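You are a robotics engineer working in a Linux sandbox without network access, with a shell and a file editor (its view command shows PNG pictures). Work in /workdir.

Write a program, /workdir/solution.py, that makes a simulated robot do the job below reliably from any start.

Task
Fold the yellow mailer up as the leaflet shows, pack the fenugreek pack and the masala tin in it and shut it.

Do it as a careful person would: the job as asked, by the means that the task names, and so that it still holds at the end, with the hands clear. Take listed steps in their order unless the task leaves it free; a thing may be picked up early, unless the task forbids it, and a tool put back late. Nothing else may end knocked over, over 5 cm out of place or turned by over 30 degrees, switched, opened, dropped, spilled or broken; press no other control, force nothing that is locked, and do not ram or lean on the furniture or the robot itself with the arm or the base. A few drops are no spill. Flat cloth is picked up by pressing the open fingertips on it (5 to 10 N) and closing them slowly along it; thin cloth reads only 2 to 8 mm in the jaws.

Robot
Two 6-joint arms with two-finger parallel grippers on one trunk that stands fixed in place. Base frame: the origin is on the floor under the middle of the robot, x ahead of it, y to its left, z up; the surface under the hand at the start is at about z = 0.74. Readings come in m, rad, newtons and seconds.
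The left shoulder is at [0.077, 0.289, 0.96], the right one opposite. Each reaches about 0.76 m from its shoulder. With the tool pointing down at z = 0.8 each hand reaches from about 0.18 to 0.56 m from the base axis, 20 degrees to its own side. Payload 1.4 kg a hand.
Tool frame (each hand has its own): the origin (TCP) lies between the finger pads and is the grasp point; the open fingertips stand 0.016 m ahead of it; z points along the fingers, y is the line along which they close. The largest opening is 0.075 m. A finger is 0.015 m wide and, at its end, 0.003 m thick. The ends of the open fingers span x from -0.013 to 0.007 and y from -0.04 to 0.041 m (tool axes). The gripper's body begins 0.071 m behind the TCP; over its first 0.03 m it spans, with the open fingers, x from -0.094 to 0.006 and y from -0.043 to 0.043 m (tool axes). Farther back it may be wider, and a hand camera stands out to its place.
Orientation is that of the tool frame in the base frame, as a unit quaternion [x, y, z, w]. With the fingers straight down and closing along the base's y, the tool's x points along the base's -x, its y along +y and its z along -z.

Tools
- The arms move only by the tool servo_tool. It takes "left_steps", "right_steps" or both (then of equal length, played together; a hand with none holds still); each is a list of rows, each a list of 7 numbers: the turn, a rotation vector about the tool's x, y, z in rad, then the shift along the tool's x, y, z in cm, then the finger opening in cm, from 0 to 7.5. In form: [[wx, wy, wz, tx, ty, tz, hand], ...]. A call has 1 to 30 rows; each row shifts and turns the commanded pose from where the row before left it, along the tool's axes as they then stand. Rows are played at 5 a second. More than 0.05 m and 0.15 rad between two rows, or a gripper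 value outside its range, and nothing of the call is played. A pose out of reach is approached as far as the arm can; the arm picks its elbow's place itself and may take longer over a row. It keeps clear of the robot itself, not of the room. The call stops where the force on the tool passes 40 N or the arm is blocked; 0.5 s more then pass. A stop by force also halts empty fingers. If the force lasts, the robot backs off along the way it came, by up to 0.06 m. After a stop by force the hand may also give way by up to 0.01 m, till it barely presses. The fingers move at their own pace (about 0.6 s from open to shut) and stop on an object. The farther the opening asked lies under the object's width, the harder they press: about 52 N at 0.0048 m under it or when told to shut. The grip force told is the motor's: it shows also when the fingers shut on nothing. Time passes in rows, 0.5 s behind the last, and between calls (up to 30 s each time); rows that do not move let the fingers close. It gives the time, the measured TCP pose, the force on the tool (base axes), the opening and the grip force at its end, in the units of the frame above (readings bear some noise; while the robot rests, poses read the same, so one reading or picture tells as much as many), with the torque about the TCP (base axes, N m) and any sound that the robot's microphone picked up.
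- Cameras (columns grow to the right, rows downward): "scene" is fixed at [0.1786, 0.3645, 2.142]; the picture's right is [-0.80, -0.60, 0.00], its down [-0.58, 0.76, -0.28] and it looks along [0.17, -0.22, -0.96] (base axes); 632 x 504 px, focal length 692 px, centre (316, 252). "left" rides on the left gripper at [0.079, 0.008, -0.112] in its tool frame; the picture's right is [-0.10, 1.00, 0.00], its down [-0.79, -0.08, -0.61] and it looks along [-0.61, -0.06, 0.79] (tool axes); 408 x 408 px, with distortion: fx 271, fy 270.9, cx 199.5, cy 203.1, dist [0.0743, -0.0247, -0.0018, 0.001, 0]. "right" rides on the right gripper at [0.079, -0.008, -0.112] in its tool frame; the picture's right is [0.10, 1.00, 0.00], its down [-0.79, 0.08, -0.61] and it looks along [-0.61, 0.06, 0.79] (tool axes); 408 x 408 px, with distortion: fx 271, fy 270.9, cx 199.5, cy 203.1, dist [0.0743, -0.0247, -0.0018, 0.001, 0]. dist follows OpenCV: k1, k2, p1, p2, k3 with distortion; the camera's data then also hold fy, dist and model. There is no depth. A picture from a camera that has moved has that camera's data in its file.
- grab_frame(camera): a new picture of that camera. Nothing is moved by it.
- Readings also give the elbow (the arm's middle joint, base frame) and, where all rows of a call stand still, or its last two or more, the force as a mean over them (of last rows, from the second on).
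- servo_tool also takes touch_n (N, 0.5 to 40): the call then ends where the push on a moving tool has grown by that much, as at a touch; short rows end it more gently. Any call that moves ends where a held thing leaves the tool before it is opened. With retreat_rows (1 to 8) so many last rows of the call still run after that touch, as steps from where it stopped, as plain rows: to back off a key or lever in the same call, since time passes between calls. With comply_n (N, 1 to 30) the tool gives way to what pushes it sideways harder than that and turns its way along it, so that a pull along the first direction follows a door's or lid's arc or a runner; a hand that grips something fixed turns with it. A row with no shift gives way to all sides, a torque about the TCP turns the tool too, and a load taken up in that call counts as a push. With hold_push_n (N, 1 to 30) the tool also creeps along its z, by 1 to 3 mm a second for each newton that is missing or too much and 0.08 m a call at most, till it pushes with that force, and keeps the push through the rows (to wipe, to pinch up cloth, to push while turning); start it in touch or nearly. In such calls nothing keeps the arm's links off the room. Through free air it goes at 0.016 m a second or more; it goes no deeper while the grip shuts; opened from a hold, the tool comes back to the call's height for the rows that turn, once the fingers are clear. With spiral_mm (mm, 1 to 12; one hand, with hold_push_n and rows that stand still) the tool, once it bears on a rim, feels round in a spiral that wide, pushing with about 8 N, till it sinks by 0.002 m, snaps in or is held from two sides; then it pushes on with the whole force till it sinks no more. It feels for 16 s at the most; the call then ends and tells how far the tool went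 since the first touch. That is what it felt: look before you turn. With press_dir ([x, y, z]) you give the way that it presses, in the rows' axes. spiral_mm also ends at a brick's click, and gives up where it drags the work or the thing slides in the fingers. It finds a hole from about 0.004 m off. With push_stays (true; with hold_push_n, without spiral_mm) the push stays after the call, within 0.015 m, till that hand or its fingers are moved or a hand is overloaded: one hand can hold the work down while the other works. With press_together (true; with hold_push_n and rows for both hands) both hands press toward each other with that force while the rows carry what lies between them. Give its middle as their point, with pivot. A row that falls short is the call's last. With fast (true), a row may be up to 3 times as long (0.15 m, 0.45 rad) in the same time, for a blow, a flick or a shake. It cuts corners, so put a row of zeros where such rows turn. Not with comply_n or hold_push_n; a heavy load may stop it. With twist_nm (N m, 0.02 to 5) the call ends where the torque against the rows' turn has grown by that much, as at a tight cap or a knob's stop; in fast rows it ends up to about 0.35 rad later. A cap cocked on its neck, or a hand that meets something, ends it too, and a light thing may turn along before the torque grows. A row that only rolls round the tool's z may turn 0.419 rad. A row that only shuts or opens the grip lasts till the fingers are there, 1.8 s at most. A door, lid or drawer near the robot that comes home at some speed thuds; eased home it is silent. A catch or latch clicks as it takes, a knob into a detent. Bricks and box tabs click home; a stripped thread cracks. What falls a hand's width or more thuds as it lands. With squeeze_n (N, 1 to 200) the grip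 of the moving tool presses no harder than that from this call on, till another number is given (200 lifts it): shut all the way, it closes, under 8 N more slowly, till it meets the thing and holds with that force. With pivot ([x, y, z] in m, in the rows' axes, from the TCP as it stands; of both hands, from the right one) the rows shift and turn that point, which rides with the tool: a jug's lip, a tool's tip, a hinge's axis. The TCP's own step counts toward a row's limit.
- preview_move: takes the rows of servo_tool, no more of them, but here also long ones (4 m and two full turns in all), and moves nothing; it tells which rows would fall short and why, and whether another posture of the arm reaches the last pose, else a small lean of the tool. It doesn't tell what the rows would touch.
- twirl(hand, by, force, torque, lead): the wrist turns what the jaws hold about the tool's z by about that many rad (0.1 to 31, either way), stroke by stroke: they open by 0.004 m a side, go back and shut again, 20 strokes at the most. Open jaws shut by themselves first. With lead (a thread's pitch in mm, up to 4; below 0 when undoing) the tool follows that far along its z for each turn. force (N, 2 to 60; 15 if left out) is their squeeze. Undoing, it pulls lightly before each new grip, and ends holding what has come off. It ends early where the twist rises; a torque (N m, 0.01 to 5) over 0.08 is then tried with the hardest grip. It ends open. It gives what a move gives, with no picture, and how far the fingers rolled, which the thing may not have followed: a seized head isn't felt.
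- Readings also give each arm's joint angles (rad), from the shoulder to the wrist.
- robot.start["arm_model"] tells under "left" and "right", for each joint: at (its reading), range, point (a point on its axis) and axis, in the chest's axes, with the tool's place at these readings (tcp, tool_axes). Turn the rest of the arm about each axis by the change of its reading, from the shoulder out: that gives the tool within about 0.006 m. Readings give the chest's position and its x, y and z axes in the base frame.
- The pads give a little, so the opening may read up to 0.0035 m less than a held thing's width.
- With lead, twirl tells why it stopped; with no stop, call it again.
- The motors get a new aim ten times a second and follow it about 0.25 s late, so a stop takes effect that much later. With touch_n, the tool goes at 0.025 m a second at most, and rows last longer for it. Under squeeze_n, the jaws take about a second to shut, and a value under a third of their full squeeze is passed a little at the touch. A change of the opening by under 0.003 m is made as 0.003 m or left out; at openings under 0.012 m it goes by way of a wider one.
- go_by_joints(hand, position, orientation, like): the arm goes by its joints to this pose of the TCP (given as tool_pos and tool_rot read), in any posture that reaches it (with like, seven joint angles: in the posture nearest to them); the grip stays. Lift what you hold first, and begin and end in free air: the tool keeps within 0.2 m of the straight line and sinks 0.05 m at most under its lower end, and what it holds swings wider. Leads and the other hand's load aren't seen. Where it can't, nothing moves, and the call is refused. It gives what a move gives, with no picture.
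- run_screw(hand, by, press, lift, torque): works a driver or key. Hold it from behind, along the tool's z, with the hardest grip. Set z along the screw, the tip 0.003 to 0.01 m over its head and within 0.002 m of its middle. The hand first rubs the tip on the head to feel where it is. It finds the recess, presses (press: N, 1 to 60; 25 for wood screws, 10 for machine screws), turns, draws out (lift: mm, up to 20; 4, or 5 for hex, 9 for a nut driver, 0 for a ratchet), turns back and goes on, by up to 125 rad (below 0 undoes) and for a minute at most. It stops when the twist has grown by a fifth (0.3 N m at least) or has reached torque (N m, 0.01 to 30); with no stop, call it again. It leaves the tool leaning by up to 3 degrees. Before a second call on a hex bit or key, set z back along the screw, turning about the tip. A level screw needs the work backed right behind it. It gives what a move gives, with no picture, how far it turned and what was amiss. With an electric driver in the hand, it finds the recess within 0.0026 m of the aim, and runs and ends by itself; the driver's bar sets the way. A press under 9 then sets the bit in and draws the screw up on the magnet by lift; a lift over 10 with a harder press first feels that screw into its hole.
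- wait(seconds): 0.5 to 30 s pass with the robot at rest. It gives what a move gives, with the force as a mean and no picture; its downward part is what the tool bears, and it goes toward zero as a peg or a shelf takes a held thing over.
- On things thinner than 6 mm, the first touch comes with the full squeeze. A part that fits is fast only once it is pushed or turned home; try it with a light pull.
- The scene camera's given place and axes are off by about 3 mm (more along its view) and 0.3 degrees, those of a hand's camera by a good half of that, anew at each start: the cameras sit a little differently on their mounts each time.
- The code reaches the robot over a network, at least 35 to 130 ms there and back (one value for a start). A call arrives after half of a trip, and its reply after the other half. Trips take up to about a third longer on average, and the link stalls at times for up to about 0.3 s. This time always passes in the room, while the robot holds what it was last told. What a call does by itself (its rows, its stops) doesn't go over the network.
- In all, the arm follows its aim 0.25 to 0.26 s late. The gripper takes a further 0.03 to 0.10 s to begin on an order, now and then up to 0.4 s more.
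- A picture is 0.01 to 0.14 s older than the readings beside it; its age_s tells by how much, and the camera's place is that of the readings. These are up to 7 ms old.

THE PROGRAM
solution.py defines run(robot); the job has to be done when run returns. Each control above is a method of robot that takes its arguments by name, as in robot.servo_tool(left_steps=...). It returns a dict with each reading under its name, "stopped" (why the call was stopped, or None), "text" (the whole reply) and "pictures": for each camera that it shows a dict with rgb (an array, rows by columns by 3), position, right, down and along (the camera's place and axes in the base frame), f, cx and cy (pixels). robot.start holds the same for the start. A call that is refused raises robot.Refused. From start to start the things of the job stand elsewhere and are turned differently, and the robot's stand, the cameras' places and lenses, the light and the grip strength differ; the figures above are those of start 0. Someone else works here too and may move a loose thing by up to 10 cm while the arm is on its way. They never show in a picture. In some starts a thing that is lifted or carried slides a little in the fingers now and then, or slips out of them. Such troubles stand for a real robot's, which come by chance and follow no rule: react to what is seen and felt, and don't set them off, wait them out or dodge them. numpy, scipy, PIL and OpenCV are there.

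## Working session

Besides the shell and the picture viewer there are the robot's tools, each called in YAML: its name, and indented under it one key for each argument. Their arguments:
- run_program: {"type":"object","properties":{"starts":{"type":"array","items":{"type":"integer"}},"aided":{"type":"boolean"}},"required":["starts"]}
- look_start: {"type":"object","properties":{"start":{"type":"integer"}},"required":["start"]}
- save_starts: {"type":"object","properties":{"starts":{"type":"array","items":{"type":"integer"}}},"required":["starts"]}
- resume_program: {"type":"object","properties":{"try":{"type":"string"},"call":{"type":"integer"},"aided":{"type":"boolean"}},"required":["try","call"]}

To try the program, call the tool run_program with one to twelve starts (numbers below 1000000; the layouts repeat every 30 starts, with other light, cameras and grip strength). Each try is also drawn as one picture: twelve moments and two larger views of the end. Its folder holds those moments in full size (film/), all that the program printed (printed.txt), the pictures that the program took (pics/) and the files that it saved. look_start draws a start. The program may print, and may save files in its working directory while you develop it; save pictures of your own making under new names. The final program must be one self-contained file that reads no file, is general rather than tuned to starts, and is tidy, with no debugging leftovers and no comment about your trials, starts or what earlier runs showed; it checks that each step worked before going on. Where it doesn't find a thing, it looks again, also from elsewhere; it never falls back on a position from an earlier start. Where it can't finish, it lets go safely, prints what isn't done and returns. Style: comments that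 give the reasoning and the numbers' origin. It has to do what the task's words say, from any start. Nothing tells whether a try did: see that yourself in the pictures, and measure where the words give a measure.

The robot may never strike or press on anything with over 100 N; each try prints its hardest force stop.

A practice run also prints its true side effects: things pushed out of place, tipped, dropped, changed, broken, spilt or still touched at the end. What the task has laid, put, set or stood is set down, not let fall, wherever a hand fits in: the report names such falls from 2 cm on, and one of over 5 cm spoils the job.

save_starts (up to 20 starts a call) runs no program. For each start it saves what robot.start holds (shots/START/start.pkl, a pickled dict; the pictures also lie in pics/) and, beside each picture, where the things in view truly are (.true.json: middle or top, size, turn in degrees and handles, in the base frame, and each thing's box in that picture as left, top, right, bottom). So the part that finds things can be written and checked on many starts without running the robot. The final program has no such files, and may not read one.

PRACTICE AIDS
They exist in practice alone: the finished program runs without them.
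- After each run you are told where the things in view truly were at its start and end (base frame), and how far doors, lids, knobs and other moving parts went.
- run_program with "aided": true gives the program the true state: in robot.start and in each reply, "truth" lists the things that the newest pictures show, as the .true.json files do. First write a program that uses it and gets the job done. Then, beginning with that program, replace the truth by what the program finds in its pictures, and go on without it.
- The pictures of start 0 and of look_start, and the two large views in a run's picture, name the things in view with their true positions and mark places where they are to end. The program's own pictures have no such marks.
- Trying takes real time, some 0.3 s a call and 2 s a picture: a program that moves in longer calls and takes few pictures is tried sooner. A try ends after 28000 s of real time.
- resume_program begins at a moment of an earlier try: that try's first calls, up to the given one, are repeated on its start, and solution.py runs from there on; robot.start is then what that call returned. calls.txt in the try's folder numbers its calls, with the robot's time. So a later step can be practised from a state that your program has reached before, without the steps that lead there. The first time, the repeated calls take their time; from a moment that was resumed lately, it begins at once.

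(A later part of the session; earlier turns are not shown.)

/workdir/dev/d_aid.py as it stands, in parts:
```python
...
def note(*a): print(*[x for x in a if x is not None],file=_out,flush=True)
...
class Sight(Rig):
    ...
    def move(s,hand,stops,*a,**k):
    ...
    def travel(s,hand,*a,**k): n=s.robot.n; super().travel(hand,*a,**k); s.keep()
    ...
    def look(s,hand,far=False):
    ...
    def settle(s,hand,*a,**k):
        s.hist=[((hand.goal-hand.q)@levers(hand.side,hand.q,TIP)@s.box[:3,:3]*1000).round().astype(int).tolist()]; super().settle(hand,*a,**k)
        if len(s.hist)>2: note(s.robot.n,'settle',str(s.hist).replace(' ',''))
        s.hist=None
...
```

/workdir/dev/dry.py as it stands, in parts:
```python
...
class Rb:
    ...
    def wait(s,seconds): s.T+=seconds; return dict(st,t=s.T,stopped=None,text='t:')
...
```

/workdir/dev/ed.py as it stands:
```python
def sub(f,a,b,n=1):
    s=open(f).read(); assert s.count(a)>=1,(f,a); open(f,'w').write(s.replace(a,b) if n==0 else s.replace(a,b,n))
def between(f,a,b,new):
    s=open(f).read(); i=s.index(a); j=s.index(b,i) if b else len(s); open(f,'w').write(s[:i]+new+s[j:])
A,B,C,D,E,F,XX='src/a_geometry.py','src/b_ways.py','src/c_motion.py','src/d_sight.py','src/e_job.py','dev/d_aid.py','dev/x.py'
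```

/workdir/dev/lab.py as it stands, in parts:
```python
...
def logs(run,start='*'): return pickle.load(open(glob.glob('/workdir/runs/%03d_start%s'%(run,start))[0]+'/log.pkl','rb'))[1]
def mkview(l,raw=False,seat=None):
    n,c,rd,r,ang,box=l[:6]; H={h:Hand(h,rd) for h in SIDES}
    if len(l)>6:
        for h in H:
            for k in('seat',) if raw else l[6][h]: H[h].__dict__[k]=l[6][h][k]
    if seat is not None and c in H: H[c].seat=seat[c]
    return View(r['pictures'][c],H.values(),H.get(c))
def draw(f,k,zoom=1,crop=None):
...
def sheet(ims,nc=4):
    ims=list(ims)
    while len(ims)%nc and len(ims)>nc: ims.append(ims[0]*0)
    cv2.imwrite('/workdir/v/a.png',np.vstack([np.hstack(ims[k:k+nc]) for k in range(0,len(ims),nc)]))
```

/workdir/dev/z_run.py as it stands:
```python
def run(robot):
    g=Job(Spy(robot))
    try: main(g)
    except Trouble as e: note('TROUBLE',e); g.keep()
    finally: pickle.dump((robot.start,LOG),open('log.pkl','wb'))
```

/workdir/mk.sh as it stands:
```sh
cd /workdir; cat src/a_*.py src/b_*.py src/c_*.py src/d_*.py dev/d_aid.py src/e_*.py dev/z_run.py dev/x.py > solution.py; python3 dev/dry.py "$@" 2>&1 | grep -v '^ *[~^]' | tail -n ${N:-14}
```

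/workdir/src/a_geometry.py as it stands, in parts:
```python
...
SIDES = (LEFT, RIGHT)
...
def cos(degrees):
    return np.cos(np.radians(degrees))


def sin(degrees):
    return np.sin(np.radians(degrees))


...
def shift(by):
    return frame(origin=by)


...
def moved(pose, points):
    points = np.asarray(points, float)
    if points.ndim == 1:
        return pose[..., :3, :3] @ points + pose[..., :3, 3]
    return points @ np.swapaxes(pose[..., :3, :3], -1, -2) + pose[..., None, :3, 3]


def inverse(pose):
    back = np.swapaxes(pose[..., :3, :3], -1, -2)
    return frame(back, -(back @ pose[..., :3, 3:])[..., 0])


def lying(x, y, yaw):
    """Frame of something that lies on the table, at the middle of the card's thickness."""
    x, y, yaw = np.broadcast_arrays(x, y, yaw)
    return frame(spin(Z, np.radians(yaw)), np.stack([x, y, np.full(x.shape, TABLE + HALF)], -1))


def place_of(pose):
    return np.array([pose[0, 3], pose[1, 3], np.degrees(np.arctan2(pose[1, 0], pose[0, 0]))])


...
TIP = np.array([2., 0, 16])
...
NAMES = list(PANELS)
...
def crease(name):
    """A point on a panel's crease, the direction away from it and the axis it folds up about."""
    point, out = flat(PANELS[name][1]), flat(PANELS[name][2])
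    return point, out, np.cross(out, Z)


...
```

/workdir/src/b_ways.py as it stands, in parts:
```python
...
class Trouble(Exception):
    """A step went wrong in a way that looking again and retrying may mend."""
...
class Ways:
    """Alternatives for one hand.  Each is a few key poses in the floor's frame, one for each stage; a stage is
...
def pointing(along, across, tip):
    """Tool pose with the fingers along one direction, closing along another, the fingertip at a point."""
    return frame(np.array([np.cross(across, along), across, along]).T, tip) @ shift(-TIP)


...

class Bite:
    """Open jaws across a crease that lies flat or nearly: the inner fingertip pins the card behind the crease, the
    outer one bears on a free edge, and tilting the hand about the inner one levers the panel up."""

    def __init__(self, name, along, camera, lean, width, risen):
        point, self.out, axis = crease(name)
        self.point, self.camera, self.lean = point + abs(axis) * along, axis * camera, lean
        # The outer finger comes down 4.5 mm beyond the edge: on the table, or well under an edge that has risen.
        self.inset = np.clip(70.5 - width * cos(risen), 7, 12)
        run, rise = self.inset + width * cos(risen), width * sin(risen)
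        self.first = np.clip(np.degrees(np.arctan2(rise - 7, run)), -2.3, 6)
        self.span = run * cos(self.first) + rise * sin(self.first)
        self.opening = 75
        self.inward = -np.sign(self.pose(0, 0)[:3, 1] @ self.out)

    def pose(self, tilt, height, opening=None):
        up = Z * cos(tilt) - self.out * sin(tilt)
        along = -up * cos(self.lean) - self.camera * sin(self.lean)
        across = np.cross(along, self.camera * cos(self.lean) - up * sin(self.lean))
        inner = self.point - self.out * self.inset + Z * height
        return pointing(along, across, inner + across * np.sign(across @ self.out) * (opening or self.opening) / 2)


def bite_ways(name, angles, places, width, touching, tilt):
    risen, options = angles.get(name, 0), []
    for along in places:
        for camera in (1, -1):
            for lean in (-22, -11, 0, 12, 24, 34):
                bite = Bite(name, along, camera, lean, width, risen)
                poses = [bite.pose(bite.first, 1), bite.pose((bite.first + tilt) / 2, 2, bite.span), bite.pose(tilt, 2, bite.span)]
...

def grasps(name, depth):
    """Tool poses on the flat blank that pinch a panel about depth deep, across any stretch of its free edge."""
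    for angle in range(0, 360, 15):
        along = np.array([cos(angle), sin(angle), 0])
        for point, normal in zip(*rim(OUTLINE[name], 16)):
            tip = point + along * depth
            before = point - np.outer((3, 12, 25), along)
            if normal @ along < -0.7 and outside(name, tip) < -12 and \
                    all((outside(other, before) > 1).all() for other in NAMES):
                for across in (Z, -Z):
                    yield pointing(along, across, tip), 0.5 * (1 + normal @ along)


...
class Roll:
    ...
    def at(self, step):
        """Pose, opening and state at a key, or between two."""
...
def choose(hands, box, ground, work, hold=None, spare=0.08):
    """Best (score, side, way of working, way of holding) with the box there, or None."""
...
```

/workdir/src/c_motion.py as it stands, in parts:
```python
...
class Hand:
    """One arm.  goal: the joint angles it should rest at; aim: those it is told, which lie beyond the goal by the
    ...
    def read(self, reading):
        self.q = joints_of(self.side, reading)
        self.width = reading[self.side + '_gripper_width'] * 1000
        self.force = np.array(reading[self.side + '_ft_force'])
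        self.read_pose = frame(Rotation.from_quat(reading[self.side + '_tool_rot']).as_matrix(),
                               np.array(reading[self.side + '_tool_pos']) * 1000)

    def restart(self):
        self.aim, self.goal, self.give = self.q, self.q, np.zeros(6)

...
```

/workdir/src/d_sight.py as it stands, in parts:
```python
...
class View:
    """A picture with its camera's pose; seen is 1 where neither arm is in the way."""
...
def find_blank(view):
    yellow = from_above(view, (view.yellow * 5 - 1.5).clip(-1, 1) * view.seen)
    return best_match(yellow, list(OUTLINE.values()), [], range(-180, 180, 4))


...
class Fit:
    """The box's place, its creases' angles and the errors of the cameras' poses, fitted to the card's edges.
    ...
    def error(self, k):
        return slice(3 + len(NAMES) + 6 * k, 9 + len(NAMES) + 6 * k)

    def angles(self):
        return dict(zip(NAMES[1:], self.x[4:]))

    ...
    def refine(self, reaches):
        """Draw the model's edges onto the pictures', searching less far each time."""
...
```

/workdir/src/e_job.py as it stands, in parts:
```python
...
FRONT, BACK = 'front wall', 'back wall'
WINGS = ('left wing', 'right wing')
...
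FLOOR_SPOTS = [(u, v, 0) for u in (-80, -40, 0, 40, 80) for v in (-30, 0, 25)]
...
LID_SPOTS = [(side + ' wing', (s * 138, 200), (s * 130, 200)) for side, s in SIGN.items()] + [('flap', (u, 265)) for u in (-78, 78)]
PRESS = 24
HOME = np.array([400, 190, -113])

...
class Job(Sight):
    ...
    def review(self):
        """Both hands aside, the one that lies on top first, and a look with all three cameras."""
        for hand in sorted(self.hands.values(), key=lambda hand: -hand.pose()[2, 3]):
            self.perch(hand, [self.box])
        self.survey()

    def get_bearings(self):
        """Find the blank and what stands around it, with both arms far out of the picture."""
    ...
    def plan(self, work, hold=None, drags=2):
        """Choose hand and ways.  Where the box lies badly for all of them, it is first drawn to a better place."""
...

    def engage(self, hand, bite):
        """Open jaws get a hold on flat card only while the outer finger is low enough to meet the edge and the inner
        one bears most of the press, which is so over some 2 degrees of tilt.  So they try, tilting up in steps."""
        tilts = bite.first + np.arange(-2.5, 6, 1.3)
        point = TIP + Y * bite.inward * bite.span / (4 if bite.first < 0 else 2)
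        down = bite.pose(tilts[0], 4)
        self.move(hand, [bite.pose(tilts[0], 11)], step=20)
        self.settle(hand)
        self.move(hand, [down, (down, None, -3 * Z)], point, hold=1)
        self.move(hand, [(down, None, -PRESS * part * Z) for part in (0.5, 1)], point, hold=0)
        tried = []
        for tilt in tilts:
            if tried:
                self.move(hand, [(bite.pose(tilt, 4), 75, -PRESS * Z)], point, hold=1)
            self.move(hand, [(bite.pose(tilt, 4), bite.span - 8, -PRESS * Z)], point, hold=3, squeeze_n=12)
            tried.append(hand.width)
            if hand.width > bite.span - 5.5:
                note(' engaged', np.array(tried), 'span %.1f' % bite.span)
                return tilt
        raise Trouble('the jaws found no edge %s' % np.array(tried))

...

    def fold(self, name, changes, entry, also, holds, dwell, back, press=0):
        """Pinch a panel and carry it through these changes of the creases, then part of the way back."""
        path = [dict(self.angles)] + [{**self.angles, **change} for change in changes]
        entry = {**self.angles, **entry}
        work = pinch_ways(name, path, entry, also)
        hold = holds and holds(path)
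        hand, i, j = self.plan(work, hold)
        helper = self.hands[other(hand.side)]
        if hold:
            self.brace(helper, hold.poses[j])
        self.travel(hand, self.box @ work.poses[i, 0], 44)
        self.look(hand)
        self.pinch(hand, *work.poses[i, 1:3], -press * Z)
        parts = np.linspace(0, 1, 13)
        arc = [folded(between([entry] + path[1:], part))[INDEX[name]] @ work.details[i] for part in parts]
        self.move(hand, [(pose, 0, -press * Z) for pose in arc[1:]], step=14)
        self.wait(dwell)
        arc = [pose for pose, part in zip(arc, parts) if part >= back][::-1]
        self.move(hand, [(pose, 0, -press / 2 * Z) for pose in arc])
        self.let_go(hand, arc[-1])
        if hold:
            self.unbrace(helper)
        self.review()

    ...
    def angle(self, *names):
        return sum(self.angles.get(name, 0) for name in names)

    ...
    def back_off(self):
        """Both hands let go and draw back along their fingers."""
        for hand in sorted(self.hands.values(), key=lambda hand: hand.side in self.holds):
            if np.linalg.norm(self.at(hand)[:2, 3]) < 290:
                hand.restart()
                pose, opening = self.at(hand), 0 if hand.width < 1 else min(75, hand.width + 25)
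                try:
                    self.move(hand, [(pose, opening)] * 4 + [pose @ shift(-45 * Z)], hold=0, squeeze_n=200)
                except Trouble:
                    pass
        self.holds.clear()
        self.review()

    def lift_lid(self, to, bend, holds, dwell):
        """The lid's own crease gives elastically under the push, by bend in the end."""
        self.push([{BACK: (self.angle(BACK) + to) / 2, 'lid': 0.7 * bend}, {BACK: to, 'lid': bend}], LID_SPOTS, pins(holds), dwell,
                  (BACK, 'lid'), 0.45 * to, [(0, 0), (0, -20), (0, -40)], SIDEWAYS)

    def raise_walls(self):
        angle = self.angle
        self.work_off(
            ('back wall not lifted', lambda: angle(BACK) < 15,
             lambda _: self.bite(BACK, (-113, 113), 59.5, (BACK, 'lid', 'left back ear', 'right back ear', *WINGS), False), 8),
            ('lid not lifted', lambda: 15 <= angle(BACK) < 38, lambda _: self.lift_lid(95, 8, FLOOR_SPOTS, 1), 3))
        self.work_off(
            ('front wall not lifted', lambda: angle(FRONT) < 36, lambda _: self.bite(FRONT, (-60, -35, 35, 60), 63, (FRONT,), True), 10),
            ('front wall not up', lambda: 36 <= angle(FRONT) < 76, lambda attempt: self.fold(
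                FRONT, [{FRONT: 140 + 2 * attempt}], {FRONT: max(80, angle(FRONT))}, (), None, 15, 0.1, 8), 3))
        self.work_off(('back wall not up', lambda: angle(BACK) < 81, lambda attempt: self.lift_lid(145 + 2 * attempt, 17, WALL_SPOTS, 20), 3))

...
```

```bash
cd /workdir; cp -r src /tmp/src_0545; python3 - <<'E'
exec(open('dev/ed.py').read())
between(B,'class Bite:','def grasps',"""class Bite:
    \"\"\"Jaws from above across a wall that lies flat or nearly, to be tilted about its crease.  A flat wall is taken by
    its ear, with the inner finger in the cut beside it; a wall that has risen stops the inner finger itself.\"\"\"

    def __init__(self, name, along, camera, lean, risen):
        point, self.out, axis = crease(name)
        self.point, self.camera, self.lean = point + abs(axis) * along, axis * camera, lean
        near, far = (4.5, 59.3) if abs(along) > 100 else (1, 63)
        self.first = min(risen / 4, 5)
        self.middle, self.span = np.array([(near + far) / 2, far - near]) * cos(risen - self.first)

    def pose(self, tilt, height=0):
        up, out = Z * cos(tilt) - self.out * sin(tilt), self.out * cos(tilt) + Z * sin(tilt)
        along = -up * cos(self.lean) - self.camera * sin(self.lean)
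        across = np.cross(along, self.camera * cos(self.lean) - up * sin(self.lean))
        return pointing(along, across, self.point + out * self.middle + Z * height)


def bite_ways(name, angles, places, touching, tilt):
    risen, options = angles.get(name, 0), []
    for along in places:
        for camera in (1, -1):
            for lean in (-22, -11, 0, 12, 24, 34):
                bite = Bite(name, along, camera, lean, risen)
                options.append(([bite.pose(angle, 1) for angle in (bite.first, tilt / 2, tilt)], abs(lean - 6) / 60, bite))
    return Ways(options, [(angles, 75, touching)] + [({**angles, name: risen + angle}, bite.span, touching) for angle in (tilt / 2, tilt)], 20)


""")
between(E,'    def engage(','    def fold(self',"""    def engage(self, hand, bite, tilt, press=18, squeeze=30, pace=3):
        down = bite.pose(tilt, 1)
        self.move(hand, [(bite.pose(tilt, 9), 75)], step=20)
        self.settle(hand)
        self.move(hand, [down, (down, None, -3 * Z)], hold=1)
        self.move(hand, [(down, None, -press * part * Z) for part in (0.5, 1)], hold=1)
        self.move(hand, [(down, width, -press * Z) for width in np.arange(bite.span - 7, 72, pace)[::-1]], hold=2, squeeze_n=squeeze)
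        return hand.width > bite.span - 4

    def unbite(self, hand, bite, tilt):
        self.move(hand, [(bite.pose(tilt, 1), None), (bite.pose(tilt, 1), hand.width + 4)], hold=2)
        self.move(hand, [bite.pose(tilt, 2) @ shift(-12 * Z), (bite.pose(0.7 * tilt, 30), 75)], hold=0)

    def bite(self, name, places, touching):
        tilts = {tilt: bite_ways(name, self.angles, places, touching, tilt) for tilt in (62, 52, 42)}
        self.plan(tilts[42])
        most = next((tilt for tilt in (62, 52) if (choose(self.hands, self.box, self.ground, tilts[tilt]) or [-9])[0] > 0.9), 42)
        hand, i, _ = self.plan(tilts[most], drags=0)
        bite = tilts[most].details[i]
        self.travel(hand, self.box @ bite.pose(bite.first, 28), 75)
        for more in (-1, 1, -3, 3):
            self.look(hand)
            if self.engage(hand, bite, bite.first + more):
                break
            self.unbite(hand, bite, bite.first)
        else:
            raise Trouble('the jaws found no edges')
        note(' engaged %d %.1f of %.1f' % (more, hand.width, bite.span))
        self.move(hand, [(bite.pose(tilt, 1), None, -14 * Z) for tilt in np.linspace(bite.first, most, 7)[1:]], swing=0.045, hold=0, squeeze_n=30)
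        note(' levered', most, '%.1f' % hand.width)
        self.wait(5)
        self.move(hand, [(bite.pose(most - 24, 1), None, -6 * Z)], swing=0.07, hold=0, squeeze_n=30)
        self.unbite(hand, bite, most - 24)
        self.review()

""")
sub(E,"""                hand.restart()
                pose, opening = self.at(hand), 0 if hand.width < 1 else min(75, hand.width + 25)
                try:
                    self.move(hand, [(pose, opening)] * 4 + [pose @ shift(-45 * Z)], hold=0, squeeze_n=200)
                except Trouble:
                    pass
""","""                pose, opening = self.at(hand), 0 if hand.width < 1 else min(75, hand.width + 20)
                with suppress(Trouble):
                    self.move(hand, [pose] * 2 + [(pose, opening)] * 3 + [pose @ shift(-45 * Z)], hold=0, squeeze_n=200)
""")
sub(E,"self.bite(BACK, (-113, 113), 59.5, (BACK, 'lid', 'left back ear', 'right back ear', *WINGS), False)","self.bite(BACK, (-117, 117), (BACK, 'lid', 'left back ear', 'right back ear', *WINGS))")
sub(E,"self.bite(FRONT, (-60, -35, 35, 60), 63, (FRONT,), True)","self.bite(\n                FRONT, (-117, 117) if angle(FRONT) < 14 else (-60, -35, 35, 60), (FRONT, 'left front ear', 'right front ear'))")
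sub(E,"PRESS = 24\n","")
sub(E,"self.lift_lid(95, 8, FLOOR_SPOTS, 1)","self.lift_lid(102, 8, FLOOR_SPOTS, 1)")
open(XX,'w').write('''DRY={'back wall not lifted':{BACK:20}}
def main(g):
    g.loud=False; g.quiet=1
    g.get_bearings()
    if getattr(g,'dry',0): g.box=lying(*find_blank(View(g.robot.start['pictures']['scene'],[Hand(h,g.robot.start) for h in SIDES]))[1])
    for name,touch in((BACK,(BACK,'lid','left back ear','right back ear',*WINGS)),(FRONT,(FRONT,'left front ear','right front ear'))):
        try:
            w=bite_ways(name,g.angles,(-117,117),touch,42); hand,i,_=g.plan(w); b=w.details[i]
            g.travel(hand,g.box@b.pose(0,28),75)
            for press,pace in((18,3),(10,3),(18,30)):
                o=[]
                for tilt in(-4,-1.5,1,3.5):
                    g.look(hand); b0=g.box; g.engage(hand,b,tilt,press,30,pace); d=place_of(inverse(b0)@g.robot.box); P=g.at(hand)
                    o.append('%.1f(t%.0f z%.0f B%.0f,%.0f)'%(hand.width,np.degrees(np.arcsin(P[:3,2]@b.out)),moved(P,TIP)[2],d[1],d[2])); g.unbite(hand,b,0)
                note(name,press,pace,*o)
            g.review(); g.quiet=0
            g.bite(name,(-117,117),touch); g.quiet=1
        except Trouble as e: note('TROUBLE',e); g.back_off()
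''')
E
sh mk.sh 19 | cut -c1-200
```

```text
back wall 18 30 53.8(t-4 z-1 B0,-0) 53.8(t-1 z0 B0,-0) 53.8(t1 z2 B0,-0) 53.8(t3 z3 B0,-0)
plan 1.90 left room 43 [-117 91 12 h180 l-0,-21]
plan 1.84 right room 19 [117 89 17 h0 l-0,-31]
 engaged -1 53.8 of 54.8
 levered 62 53.8
plan 1.31 left room 43 [-117 -91 12 h180 l-0,21]
front wall 18 3 53.8(t-4 z-1 B0,-0) 53.8(t-1 z0 B0,-0) 53.8(t1 z2 B0,-0) 53.8(t3 z3 B0,-0)
front wall 10 3 53.8(t-4 z-1 B0,-0) 53.8(t-1 z0 B0,-0) 53.8(t1 z2 B0,-0) 53.8(t3 z3 B0,-0)
front wall 18 30 53.8(t-4 z-1 B0,-0) 53.8(t-1 z0 B0,-0) 53.8(t1 z2 B0,-0) 53.8(t3 z3 B0,-0)
plan 1.31 left room 43 [-117 -91 12 h180 l-0,21]
plan 1.31 left room 43 [-117 -91 12 h180 l-0,21]
 engaged -1 53.8 of 54.8
 levered 42 53.8
dry ok 341 s sim, 7 s cpu
```

run_program:
  starts: [3,10,19]
  aided: true

```text
start 3: the program ran to its end; ended at 392 s after 258 calls; force stops 1, the hardest at 40 N; side effects: none; picture: runs/074_start3/film.png
truly, at the start (base frame, m): yellow mailer middle [0.4, 0.069, 0.741], turned -68.0 degrees; fenugreek pack middle [0.519, -0.301, 0.758], turned 84.0 degrees; yellow mailer inside top [0.404, 0.071, 0.743], turned -68.0 degrees; masala tin middle [0.612, -0.311, 0.758], turned 84.0 degrees; yellow mailer front wall middle [0.314, 0.035, 0.741], turned to 0.0 degrees (shut 90.0, open 0.0); yellow mailer left front ear middle [0.267, 0.153, 0.741], turned to -0.0 degrees (shut 90.0, open 0.0); yellow mailer left outer wall middle [0.349, 0.195, 0.741], turned to 0.0 degrees (shut 90.0, open 0.0); yellow mailer right front ear middle [0.362, -0.083, 0.741], turned to -0.0 degrees (shut 90.0, open 0.0); yellow mailer left wall top middle [0.336, 0.227, 0.741], turned to 0.0 degrees (shut 90.0, open 0.0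); yellow mailer back wall middle [0.486, 0.104, 0.741], turned to -0.0 degrees (shut 90.0, open 0.0); yellow mailer right outer wall middle [0.45, -0.056, 0.741], turned to 0.0 degrees (shut 90.0, open 0.0); yellow mailer left inner wall middle [0.324, 0.259, 0.741], turned to 0.0 degrees (shut 90.0, open 0.0); yellow mailer left back ear middle [0.437, 0.222, 0.741], turned to 0.0 degrees (shut 90.0, open 0.0); yellow mailer right wall top middle [0.463, -0.088, 0.741], turned to 0.0 degrees (shut 90.0, open 0.0); yellow mailer right back ear middle [0.532, -0.015, 0.741], turned to 0.0 degrees (shut 90.0, open 0.0); yellow mailer right inner wall middle [0.476, -0.12, 0.741], turned to 0.0 degrees (shut 90.0, open 0.0)
truly, at the end (base frame, m): yellow mailer middle [0.379, 0.121, 0.742], turned -73.0 degrees; fenugreek pack middle [0.519, -0.301, 0.758], turned 84.0 degrees; yellow mailer inside top [0.383, 0.122, 0.743], turned -73.0 degrees; masala tin middle [0.612, -0.311, 0.758], turned 84.0 degrees; yellow mailer left inner wall middle [0.318, 0.316, 0.742], turned to -0.1 degrees (shut 90.0, open 0.0); yellow mailer left wall top middle [0.328, 0.283, 0.742], turned to 0.2 degrees (shut 90.0, open 0.0); yellow mailer left back ear middle [0.428, 0.27, 0.747], turned to -0.0 degrees (shut 90.0, open 0.0); yellow mailer left outer wall middle [0.339, 0.25, 0.742], turned to -0.0 degrees (shut 90.0, open 0.0); yellow mailer left lid wing middle [0.52, 0.286, 0.763], turned to 0.3 degrees (shut 90.0, open 0.0); yellow mailer left front ear middle [0.254, 0.215, 0.742], turned to 0.1 degrees (shut 90.0, open 0.0); yellow mailer right front ear middle [0.33, -0.028, 0.742], turned to 0.0 degrees (shut 90.0, open 0.0); yellow mailer right inner wall middle [0.44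, -0.074, 0.742], turned to 0.0 degrees (shut 90.0, open 0.0); yellow mailer right wall top middle [0.43, -0.041, 0.742], turned to 0.4 degrees (shut 90.0, open 0.0); yellow mailer back wall middle [0.468, 0.149, 0.747], turned to 10.8 degrees (shut 90.0, open 0.0); yellow mailer right outer wall middle [0.419, -0.008, 0.742], turned to 0.0 degrees (shut 90.0, open 0.0); yellow mailer lid middle [0.553, 0.176, 0.763], turned to -1.2 degrees (shut 90.0, open 0.0)
truly, parts that move: yellow mailer front wall turns from 90 (shut) to 0 (open) degrees: 0 at the start, -5.3 to 0.5 on the way, -0 at the end; yellow mailer left front ear turns from 90 (shut) to 0 (open) degrees: -0 at the start, -0 to 0.2 on the way, 0.1 at the end; yellow mailer left outer wall turns from 90 (shut) to 0 (open) degrees: 0 at the start, 0 to 0.1 on the way, -0 at the end; yellow mailer right front ear turns from 90 (shut) to 0 (open) degrees: -0 at the start, -1.5 to 1.7 on the way, 0 at the end; yellow mailer left wall top turns from 90 (shut) to 0 (open) degrees: 0 at the start, 0 to 0.5 on the way, 0.2 at the end; yellow mailer back wall turns from 90 (shut) to 0 (open) degrees: -0 at the start, -0 to 13.2 on the way, 10.8 at the end; yellow mailer right outer wall turns from 90 (shut) to 0 (open) degrees: 0 at the start, 0 to 1 on the way, 0 at the end; yellow mailer left inner wall turns from 90 (shut) to 0 (open) degrees: 0 at the start, -0.1 to 0 on the way, -0.1 at the end

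start 10: the program ran to its end; ended at 177 s after 130 calls; force stops 2, the hardest at 40 N; side effects: none; picture: runs/074_start10/film.png
truly, at the start (base frame, m): yellow mailer middle [0.498, 0.187, 0.741], turned -65.0 degrees; fenugreek pack middle [0.527, -0.17, 0.758], turned -81.0 degrees; yellow mailer inside top [0.501, 0.188, 0.743], turned -65.0 degrees; masala tin middle [0.434, -0.185, 0.758], turned -81.0 degrees; yellow mailer left inner wall middle [0.411, 0.371, 0.741], turned to 0.0 degrees (shut 90.0, open 0.0); yellow mailer left wall top middle [0.425, 0.34, 0.741], turned to 0.0 degrees (shut 90.0, open 0.0); yellow mailer left front ear middle [0.36, 0.263, 0.741], turned to -0.0 degrees (shut 90.0, open 0.0); yellow mailer left outer wall middle [0.44, 0.309, 0.741], turned to 0.0 degrees (shut 90.0, open 0.0); yellow mailer left back ear middle [0.526, 0.341, 0.741], turned to 0.0 degrees (shut 90.0, open 0.0); bamboo board middle [0.48, -0.177, 0.744], turned -81.0 degrees
truly, at the end (base frame, m): yellow mailer middle [0.492, 0.179, 0.742], turned -66.0 degrees; fenugreek pack middle [0.527, -0.17, 0.758], turned -81.0 degrees; yellow mailer inside top [0.495, 0.181, 0.743], turned -66.0 degrees; masala tin middle [0.434, -0.185, 0.758], turned -81.0 degrees; yellow mailer left inner wall middle [0.408, 0.365, 0.742], turned to -0.0 degrees (shut 90.0, open 0.0); yellow mailer left wall top middle [0.422, 0.334, 0.742], turned to 0.1 degrees (shut 90.0, open 0.0); yellow mailer left outer wall middle [0.436, 0.302, 0.742], turned to 0.0 degrees (shut 90.0, open 0.0); yellow mailer left back ear middle [0.523, 0.333, 0.742], turned to 0.0 degrees (shut 90.0, open 0.0); yellow mailer front wall middle [0.407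, 0.141, 0.742], turned to 0.0 degrees (shut 90.0, open 0.0); yellow mailer right front ear middle [0.461, 0.025, 0.742], turned to 0.0 degrees (shut 90.0, open 0.0); yellow mailer left front ear middle [0.356, 0.258, 0.742], turned to -0.0 degrees (shut 90.0, open 0.0); yellow mailer left lid wing middle [0.613, 0.361, 0.742], turned to 0.0 degrees (shut 90.0, open 0.0); yellow mailer back wall middle [0.577, 0.218, 0.742], turned to -0.0 degrees (shut 90.0, open 0.0); yellow mailer right outer wall middle [0.547, 0.056, 0.742], turned to 0.0 degrees (shut 90.0, open 0.0); yellow mailer right wall top middle [0.562, 0.024, 0.742], turned to 0.0 degrees (shut 90.0, open 0.0); yellow mailer right inner wall middle [0.576, -0.007, 0.742], turned to 0.0 degrees (shut 90.0, open 0.0)
truly, parts that move: yellow mailer left inner wall turns from 90 (shut) to 0 (open) degrees: 0 at the start, 0 to 0 on the way, -0 at the end; yellow mailer left wall top turns from 90 (shut) to 0 (open) degrees: 0 at the start, 0 to 0.2 on the way, 0.1 at the end; yellow mailer left front ear turns from 90 (shut) to 0 (open) degrees: -0 at the start, -0 to -0 on the way, -0 at the end; yellow mailer left outer wall turns from 90 (shut) to 0 (open) degrees: 0 at the start, 0 to 0 on the way, 0 at the end; yellow mailer left back ear turns from 90 (shut) to 0 (open) degrees: 0 at the start, 0 to 0.1 on the way, 0 at the end; yellow mailer front wall turns from 90 (shut) to 0 (open) degrees: 0 at the start, 0 to 0.1 on the way, 0 at the end; yellow mailer left lid wing turns from 90 (shut) to 0 (open) degrees: 0 at the start, -0.3 to 0.3 on the way, 0 at the end; yellow mailer back wall turns from 90 (shut) to 0 (open) degrees: -0 at the start, -0 to -0 on the way, -0 at the end

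start 19: the program ran to its end; ended at 441 s after 296 calls; force stops 0; side effects: none; picture: runs/074_start19/film.png
truly, at the start (base frame, m): yellow mailer middle [0.354, 0.083, 0.741], turned -92.0 degrees; fenugreek pack middle [0.507, -0.314, 0.758], turned -88.0 degrees; yellow mailer inside top [0.358, 0.083, 0.743], turned -92.0 degrees; masala tin middle [0.413, -0.318, 0.758], turned -88.0 degrees; yellow mailer front wall middle [0.261, 0.086, 0.741], turned to 0.0 degrees (shut 90.0, open 0.0); yellow mailer right front ear middle [0.258, -0.042, 0.741], turned to -0.0 degrees (shut 90.0, open 0.0); yellow mailer right outer wall middle [0.35, -0.052, 0.741], turned to 0.0 degrees (shut 90.0, open 0.0); yellow mailer left front ear middle [0.266, 0.213, 0.741], turned to -0.0 degrees (shut 90.0, open 0.0); yellow mailer right inner wall middle [0.348, -0.121, 0.741], turned to 0.0 degrees (shut 90.0, open 0.0); yellow mailer right wall top middle [0.349, -0.087, 0.741], turned to 0.0 degrees (shut 90.0, open 0.0); yellow mailer left outer wall middle [0.358, 0.218, 0.741], turned to 0.0 degrees (shut 90.0, open 0.0); yellow mailer back wall middle [0.447, 0.08, 0.741], turned to -0.0 degrees (shut 90.0, open 0.0); bamboo board middle [0.46, -0.316, 0.744], turned -88.0 degrees; yellow mailer right back ear middle [0.442, -0.047, 0.741], turned to 0.0 degrees (shut 90.0, open 0.0); yellow mailer left wall top middle [0.359, 0.253, 0.741], turned to 0.0 degrees (shut 90.0, open 0.0); yellow mailer left back ear middle [0.45, 0.208, 0.741], turned to 0.0 degrees (shut 90.0, open 0.0)
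truly, at the end (base frame, m): yellow mailer middle [0.43, 0.307, 0.742], turned 4.0 degrees; fenugreek pack middle [0.507, -0.314, 0.758], turned -88.0 degrees; yellow mailer inside top [0.429, 0.311, 0.743], turned 4.0 degrees; masala tin middle [0.413, -0.318, 0.758], turned -88.0 degrees; yellow mailer left lid wing middle [0.302, 0.484, 0.742], turned to 1.1 degrees (shut 90.0, open 0.0); yellow mailer left back ear middle [0.296, 0.39, 0.742], turned to 1.1 degrees (shut 90.0, open 0.0); yellow mailer front wall middle [0.436, 0.22, 0.759], turned to 33.5 degrees (shut 90.0, open 0.0); yellow mailer left front ear middle [0.309, 0.212, 0.758], turned to 0.2 degrees (shut 90.0, open 0.0); yellow mailer left inner wall middle [0.226, 0.293, 0.742], turned to 0.0 degrees (shut 90.0, open 0.0); yellow mailer left wall top middle [0.26, 0.295, 0.742], turned to 0.2 degrees (shut 90.0, open 0.0); yellow mailer left outer wall middle [0.295, 0.298, 0.742], turned to 0.1 degrees (shut 90.0, open 0.0); yellow mailer lid middle [0.417, 0.491, 0.742], turned to 0.0 degrees (shut 90.0, open 0.0); yellow mailer right front ear middle [0.563, 0.23, 0.759], turned to 1.1 degrees (shut 90.0, open 0.0); yellow mailer back wall middle [0.423, 0.4, 0.742], turned to -0.0 degrees (shut 90.0, open 0.0); yellow mailer tuck flap middle [0.411, 0.579, 0.742], turned to 0.1 degrees (shut 90.0, open 0.0); yellow mailer right outer wall middle [0.564, 0.317, 0.742], turned to 0.0 degrees (shut 90.0, open 0.0)
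truly, parts that move: yellow mailer front wall turns from 90 (shut) to 0 (open) degrees: 0 at the start, -6.3 to 61.8 on the way, 33.5 at the end; yellow mailer right front ear turns from 90 (shut) to 0 (open) degrees: -0 at the start, -2.9 to 1.1 on the way, 1.1 at the end; yellow mailer right outer wall turns from 90 (shut) to 0 (open) degrees: 0 at the start, -0.1 to 2.6 on the way, 0 at the end; yellow mailer left front ear turns from 90 (shut) to 0 (open) degrees: -0 at the start, -0.5 to 3.7 on the way, 0.2 at the end; yellow mailer right inner wall turns from 90 (shut) to 0 (open) degrees: 0 at the start, 0 to 0.1 on the way, 0.1 at the end; yellow mailer right wall top turns from 90 (shut) to 0 (open) degrees: 0 at the start, 0 to 0.2 on the way, 0.2 at the end; yellow mailer left outer wall turns from 90 (shut) to 0 (open) degrees: 0 at the start, -1.2 to 2.6 on the way, 0.1 at the end; yellow mailer back wall turns from 90 (shut) to 0 (open) degrees: -0 at the start, -0.1 to 1.6 on the way, -0 at the end
```

```bash
cd /workdir; for s in 3 10 19; do echo "#### $s"; grep -vE "settle|look" runs/074_start$s/out.txt | cut -c1-190 | head -50; done
```

```text
#### 3
9 == t=13 [400.  69. -68.] 
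plan 1.90 left room 43 [-117 91 12 h180 l-0,-21]
back wall 18 3 50.8(t-4 z1 B2,-1) 54.5(t-2 z-0 B-0,-0) 49.4(t-1 z1 B0,-0) 47.8(t-0 z1 B0,1)
back wall 10 3 51.0(t-3 z1 B3,-0) 50.2(t-1 z2 B-1,-0) 48.1(t0 z3 B0,-0) 48.3(t1 z3 B1,-0)
back wall 18 30 48.9(t-1 z2 B0,-0) 50.8(t-1 z2 B0,-0) 48.9(t0 z2 B-4,-1) 48.6(t1 z3 B1,-0)
116 == t=168 [394.  66. -68.] 
plan 1.90 left room 43 [-117 91 12 h180 l-0,-21]
plan 1.90 left room 19 [-117 89 17 h180 l-0,-31]
 engaged -1 54.5 of 54.8
124 l -117 75 26 F 1 0 14 w48 tilt4 BW=13
 levered 62 47.5
132 == t=209 [394.  67. -69.] tilt13
drag [394.  67. -69.] [340. 120. -69.]
142 == t=225 [345. 114. -71.] B(7 3 -2)
plan 1.74 left room 41 [117 -91 12 h-176 l-12,21]
front wall 18 3 55.1(t-2 z0 B-5,-1) 55.4(t-1 z-1 B-0,-1) 55.4(t-1 z-0 B4,0) 55.4(t-0 z0 B6,1)
front wall 10 3 48.3(t-3 z1 B4,-0) 49.4(t-1 z1 B-3,-1) 48.3(t0 z2 B0,-0) 47.5(t1 z4 B-1,-0)
252 !! ['stopped in row 1 (left hand): the force on the tool passed its limit at 40 N (the readings are from after the stop); the commanded pose is now the measured one']
TROUBLE the left arm was stopped: stopped in row 1 (left hand): the force on the tool passed its limit at 40 N (the readings are from after the stop); the commanded pose is now the measured 
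258 == t=392 [379. 121. -73.] 
#### 10
9 == t=12 [498. 187. -65.] B(2 -8 -1)
plan 1.90 left room 43 [-117 91 12 h180 l-0,-21]
back wall 18 3 47.6(t-1 z3 B-1,0) 51.8(t-1 z2 B-1,0) 49.6(t-0 z3 B-2,0) 47.7(t0 z3 B4,-1)
back wall 10 3 47.5(t-2 z1 B-1,0) 48.0(t-0 z-1 B-3,1) 48.3(t0 z-0 B1,0) 47.9(t0 z1 B1,0)
106 !! ['stopped in row 1 (left hand): the force on the tool passed its limit at 40 N (the readings are from after the stop); the commanded pose is now the measured one']
TROUBLE the left arm was stopped: stopped in row 1 (left hand): the force on the tool passed its limit at 40 N (the readings are from after the stop); the commanded pose is now the measured 
113 == t=156 [488. 178. -65.] B(1 -2 -1)
plan 1.39 left room 36 [-117 -91 12 h-171 l-24,19]
123 !! ['stopped in row 8 (left hand): the force on the tool passed its limit at 40 N (the readings are from after the stop); the commanded pose is now the measured one']
TROUBLE the left arm was stopped: stopped in row 8 (left hand): the force on the tool passed its limit at 40 N (the readings are from after the stop); the commanded pose is now the measured 
130 == t=177 [492. 179. -66.] B(1 4 -1)
#### 19
10 == t=18 [354.  83. -92.] B(-3 6 -0)
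plan 1.90 left room 43 [-117 91 12 h180 l-0,-21]
back wall 18 3 48.5(t-2 z1 B-1,-0) 48.6(t-1 z1 B-3,-1) 48.8(t-1 z1 B1,-0) 48.1(t0 z2 B1,-0)
back wall 10 3 47.1(t-2 z3 B-2,-0) 48.6(t-1 z2 B-1,0) 49.0(t-0 z2 B1,0) 48.3(t2 z3 B2,0)
back wall 18 30 47.9(t-1 z2 B-1,-0) 47.3(t-0 z1 B-1,0) 47.7(t-0 z2 B0,-0) 48.1(t1 z1 B1,-0)
120 == t=172 [339.  82. -89.] 
plan 1.90 left room 43 [-117 91 12 h180 l-0,-21]
plan 1.73 right room 19 [117 89 17 h0 l-0,-31]
 engaged -1 55.3 of 54.8
 levered 62 46.2
137 == t=214 [338.  82. -89.] 
drag [338.  82. -89.] [360.  80. -89.]
146 == t=230 [369.  82. -89.] B(-2 9 -0)
plan 1.60 left room 41 [-117 -91 12 h-176 l-12,21]
front wall 18 3 50.2(t-2 z-1 B-3,1) 55.3(t-1 z-1 B-1,1) 55.3(t-0 z0 B4,-0) 54.9(t1 z1 B7,0)
front wall 10 3 55.1(t-2 z0 B-6,2) 55.3(t-1 z0 B-2,2) 55.3(t-1 z1 B5,1) 48.5(t1 z2 B3,-0)
front wall 18 30 55.3(t-1 z-1 B-9,3) 55.3(t-1 z0 B-2,1) 55.3(t-1 z0 B4,-0) 54.7(t2 z1 B5,-0)
276 == t=402 [428. 310.   5.] B(-229 -5 89) FW=0 LFE=0 LOW=-0
plan 1.87 left room 41 [117 -91 12 h-176 l-12,21]
plan 1.87 left room 18 [117 -89 17 h-174 l-12,30]
 engaged -1 55.5 of 54.8
287 l 115 -75 23 F -6 -2 16 w55 tilt1 FW=62 RFE=-3
 levered 62 55.3
289 l 113 -88 19 F 4 0 5 w56 tilt1 FW=39 RFE=1 ROW=3
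290 l 119 -91 26 F -1 -0 0 w60 B(2 -3 -1) FW=34 ROW=0
296 == t=441 [430. 307.   4.] B(2 -3 -1)
```

```bash
cd /workdir; sed -n '244,253p' runs/074_start3/calls.txt | cut -c1-220; echo; sed -n '100,107p;118,124p' runs/074_start10/calls.txt | cut -c1-220; echo; sed -n '266,277p' runs/074_start19/calls.txt | cut -c1-220; grep -E "look" runs/074_start19/out.txt | tail -5;  grep -E "look|settle" runs/074_start10/out.txt | tail -12; ls runs/074_start19/pics | tail -8
```

```text
244 373.8 s grab_frame
245 375.5 s servo_tool
246 376.6 s servo_tool
247 377.7 s servo_tool
248 378.7 s servo_tool
249 379.8 s servo_tool
250 381.2 s servo_tool
251 382.5 s servo_tool
252 384.0 s servo_tool
253 386.3 s servo_tool

100 140.2 s grab_frame
101 141.8 s servo_tool
102 142.8 s servo_tool
103 143.8 s servo_tool
104 145.2 s servo_tool
105 146.4 s servo_tool
106 147.7 s servo_tool
107 150.3 s servo_tool
118 162.5 s servo_tool
119 163.4 s servo_tool
120 164.4 s servo_tool
121 165.8 s servo_tool
122 167.0 s servo_tool
123 169.0 s servo_tool
124 171.4 s servo_tool

266 386.3 s servo_tool
267 387.7 s servo_tool
268 388.9 s servo_tool
269 390.9 s servo_tool
270 392.5 s servo_tool
271 394.0 s servo_tool
272 395.6 s servo_tool
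273 401.7 s servo_tool
274 401.8 s grab_frame
275 401.9 s grab_frame
276 402.0 s grab_frame
277 406.4 s servo_tool
220 look l [ 0.2 -0.4  0.6  5.5  0.2 -0.9] 0.25 of 83
229 look l [ 0.3 -0.3  0.9  5.1  0.4 -1.1] 0.25 of 84
240 look l [ 0.3 -0.3  0.8  5.5  0.5 -1.2] 0.26 of 84
251 look l [ 0.2 -0.3  0.6  5.2  0.6 -1.1] 0.24 of 81
261 look l [ 0.2 -0.3  0.6  4.7  0.6 -0.9] 0.26 of 83
8 look l [-0.6  2.3  3.1 -2.7  0.9  1.9] 0.94 of 263 [-1.8  0.   4. ]
9 look r [-2.5 -0.4  0.3  0.6 -2.5 -5.7] 0.96 of 258 [ 1.8  0.9 -1.7]
16 settle [[-3,-1,-5],[-2,-2,-5],[-2,-2,-4],[-2,-2,-4],[-1,-2,-4]]
33 settle [[1,-1,-4],[0,1,1],[-1,1,1]]
44 settle [[4,8,3],[3,1,2],[1,1,2],[-1,-2,1],[-3,-6,-2]]
77 settle [[2,5,6],[1,-1,-1],[0,1,2],[1,0,1]]
94 settle [[-1,0,-1],[-1,-1,-1],[-1,-1,0]]
103 settle [[7,2,5],[-1,4,3],[0,0,0]]
120 settle [[5,9,2],[5,9,2],[4,7,2],[4,8,2],[5,7,2]]
317_left.json
317_left.png
334_scene.json
334_scene.png
335_left.json
335_left.png
336_right.json
336_right.png
```

```bash
cd /workdir; cat > dev/t.py <<'E'
from lab import *
L=logs(74,'19'); ims=[]
for l in L:
    if l[0] in (12,21,45,150,159,229,261,275):
        v=mkview(l); f=Fit([v],place_of(l[5]),l[4],[.5,.5,.4]+[.5]*len(NAMES)); f.refine((24,16,10,6,4,3,2,2)); print(l[0],l[1],f.x[f.error(0)],f.met.mean().round(2)); ims.append(draw(f,0))
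print([l[0] for l in L]); sheet(ims)
E
cd dev; python3 t.py
```

```text
159 left [ 0.1 -0.1  0.1  1.5  1.1  0.7] 0.78
229 left [ 0.3 -0.3  0.9  5.1  0.4 -1.1] 0.25
261 left [ 0.2 -0.3  0.6  4.7  0.6 -0.9] 0.26
275 left [-0.3  0.1  0.   0.5 -1.2  0.4] 0.82
[1, 4, 8, 9, 10, 13, 20, 30, 41, 48, 55, 65, 73, 81, 89, 98, 105, 118, 119, 120, 122, 135, 136, 137, 144, 145, 146, 148, 159, 168, 179, 188, 199, 210, 220, 229, 240, 251, 261, 274, 275, 276, 278, 294, 295, 296]
```

View /workdir/v/a.png

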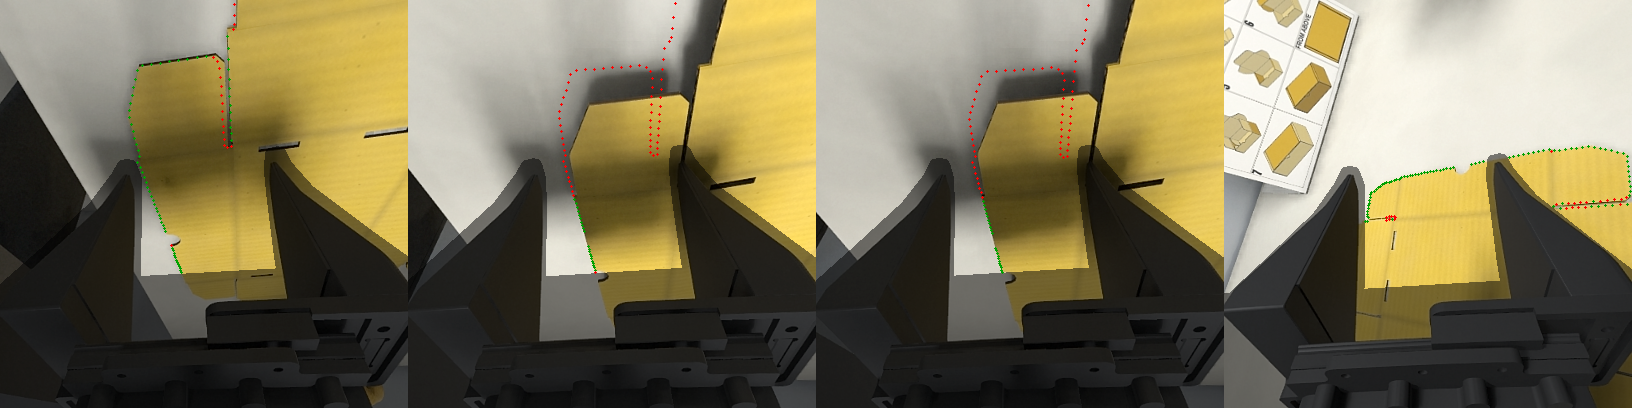

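```bash
cd /workdir; python3 - <<'E'
exec(open('dev/ed.py').read())
sub(B,"near, far = (4.5, 59.3) if abs(along) > 100 else (1, 63)","near, far = (3, 58.5) if abs(along) > 100 else (1, 63)")
sub(B,"def pose(self, tilt, height=0):","def pose(self, tilt, height=0, back=0):")
sub(B,"self.point + out * self.middle + Z * height)","self.point + out * self.middle - self.out * back + Z * height)")
between(E,'    def engage(','    def unbite(',"""    def engage(self, hand, bite, tilt, press=20, light=12, rise=5):
        down = bite.pose(tilt, 1, 5)
        self.move(hand, [(bite.pose(tilt, 9, 5), 75)], step=20)
        self.settle(hand)
        self.move(hand, [down, (down, None, -3 * Z)], hold=1)
        self.move(hand, [(down, None, -press * part * Z) for part in (0.5, 1)], hold=1)
        self.move(hand, [(bite.pose(tilt, 1, 7), bite.span - 8, -press * Z)], hold=3, squeeze_n=light)
        self.log = [hand.width]
        self.move(hand, [(bite.pose(tilt + rise, 1, 7), None, -press * Z)], swing=0.04, hold=0, squeeze_n=light)
        self.log += [hand.width, max(self.robot.ang.get(n, 0) for n in NAMES if 'ear' in n)]
        self.move(hand, [(bite.pose(tilt + rise, 1), None, -0.7 * press * Z)], step=4, hold=1, squeeze_n=35)
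        self.log += [hand.width, max(self.robot.ang.get(n, 0) for n in NAMES if 'ear' in n)]
        return hand.width > bite.span - 4

""")
sub(E,"for more in (-1, 1, -3, 3):","for more in (1.5, -1, 4, 0):")
sub(E,"note(' engaged %d %.1f of %.1f' % (more, hand.width, bite.span))","note(' engaged', more, np.array(self.log))")
sub(E,"np.linspace(bite.first, most, 7)[1:]], swing=0.045, hold=0, squeeze_n=30)","np.linspace(bite.first + 6, most, 7)[1:]], swing=0.045, hold=0, squeeze_n=35)")
sub(E,"swing=0.07, hold=0, squeeze_n=30)","swing=0.07, hold=0, squeeze_n=35)")
sub(E,"(-117, 117)","(-126, 126)",0)
s=open(XX).read().replace('117','126')
i=s.index('            for press,pace'); j=s.index('            g.review()')
s=s[:i]+'''            for press,light,rise in((20,12,5),(16,9,6)):
                o=[]
                for tilt in(-1,1.5,4):
                    g.look(hand); b0=g.box; g.engage(hand,b,tilt,press,light,rise); d=place_of(inverse(b0)@g.robot.box); P=g.at(hand)
                    o.append('%.0f %.0f e%.0f %.1f e%.0f'%tuple(g.log)+'(t%.0f W%.0f B%.0f,%.0f) |'%(np.degrees(np.arcsin(P[:3,2]@b.out)),g.robot.ang.get(name,0),d[1],d[2])); g.unbite(hand,b,0)
                note(name,press,light,*o)
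'''+s[j:]
open(XX,'w').write(s)
E
sh mk.sh 19 | cut -c1-200 | tail -3
```

```text
 engaged 1.5 [53.5 53.5  0.  53.5  0. ]
 levered 52 53.5
dry ok 241 s sim, 4 s cpu
```

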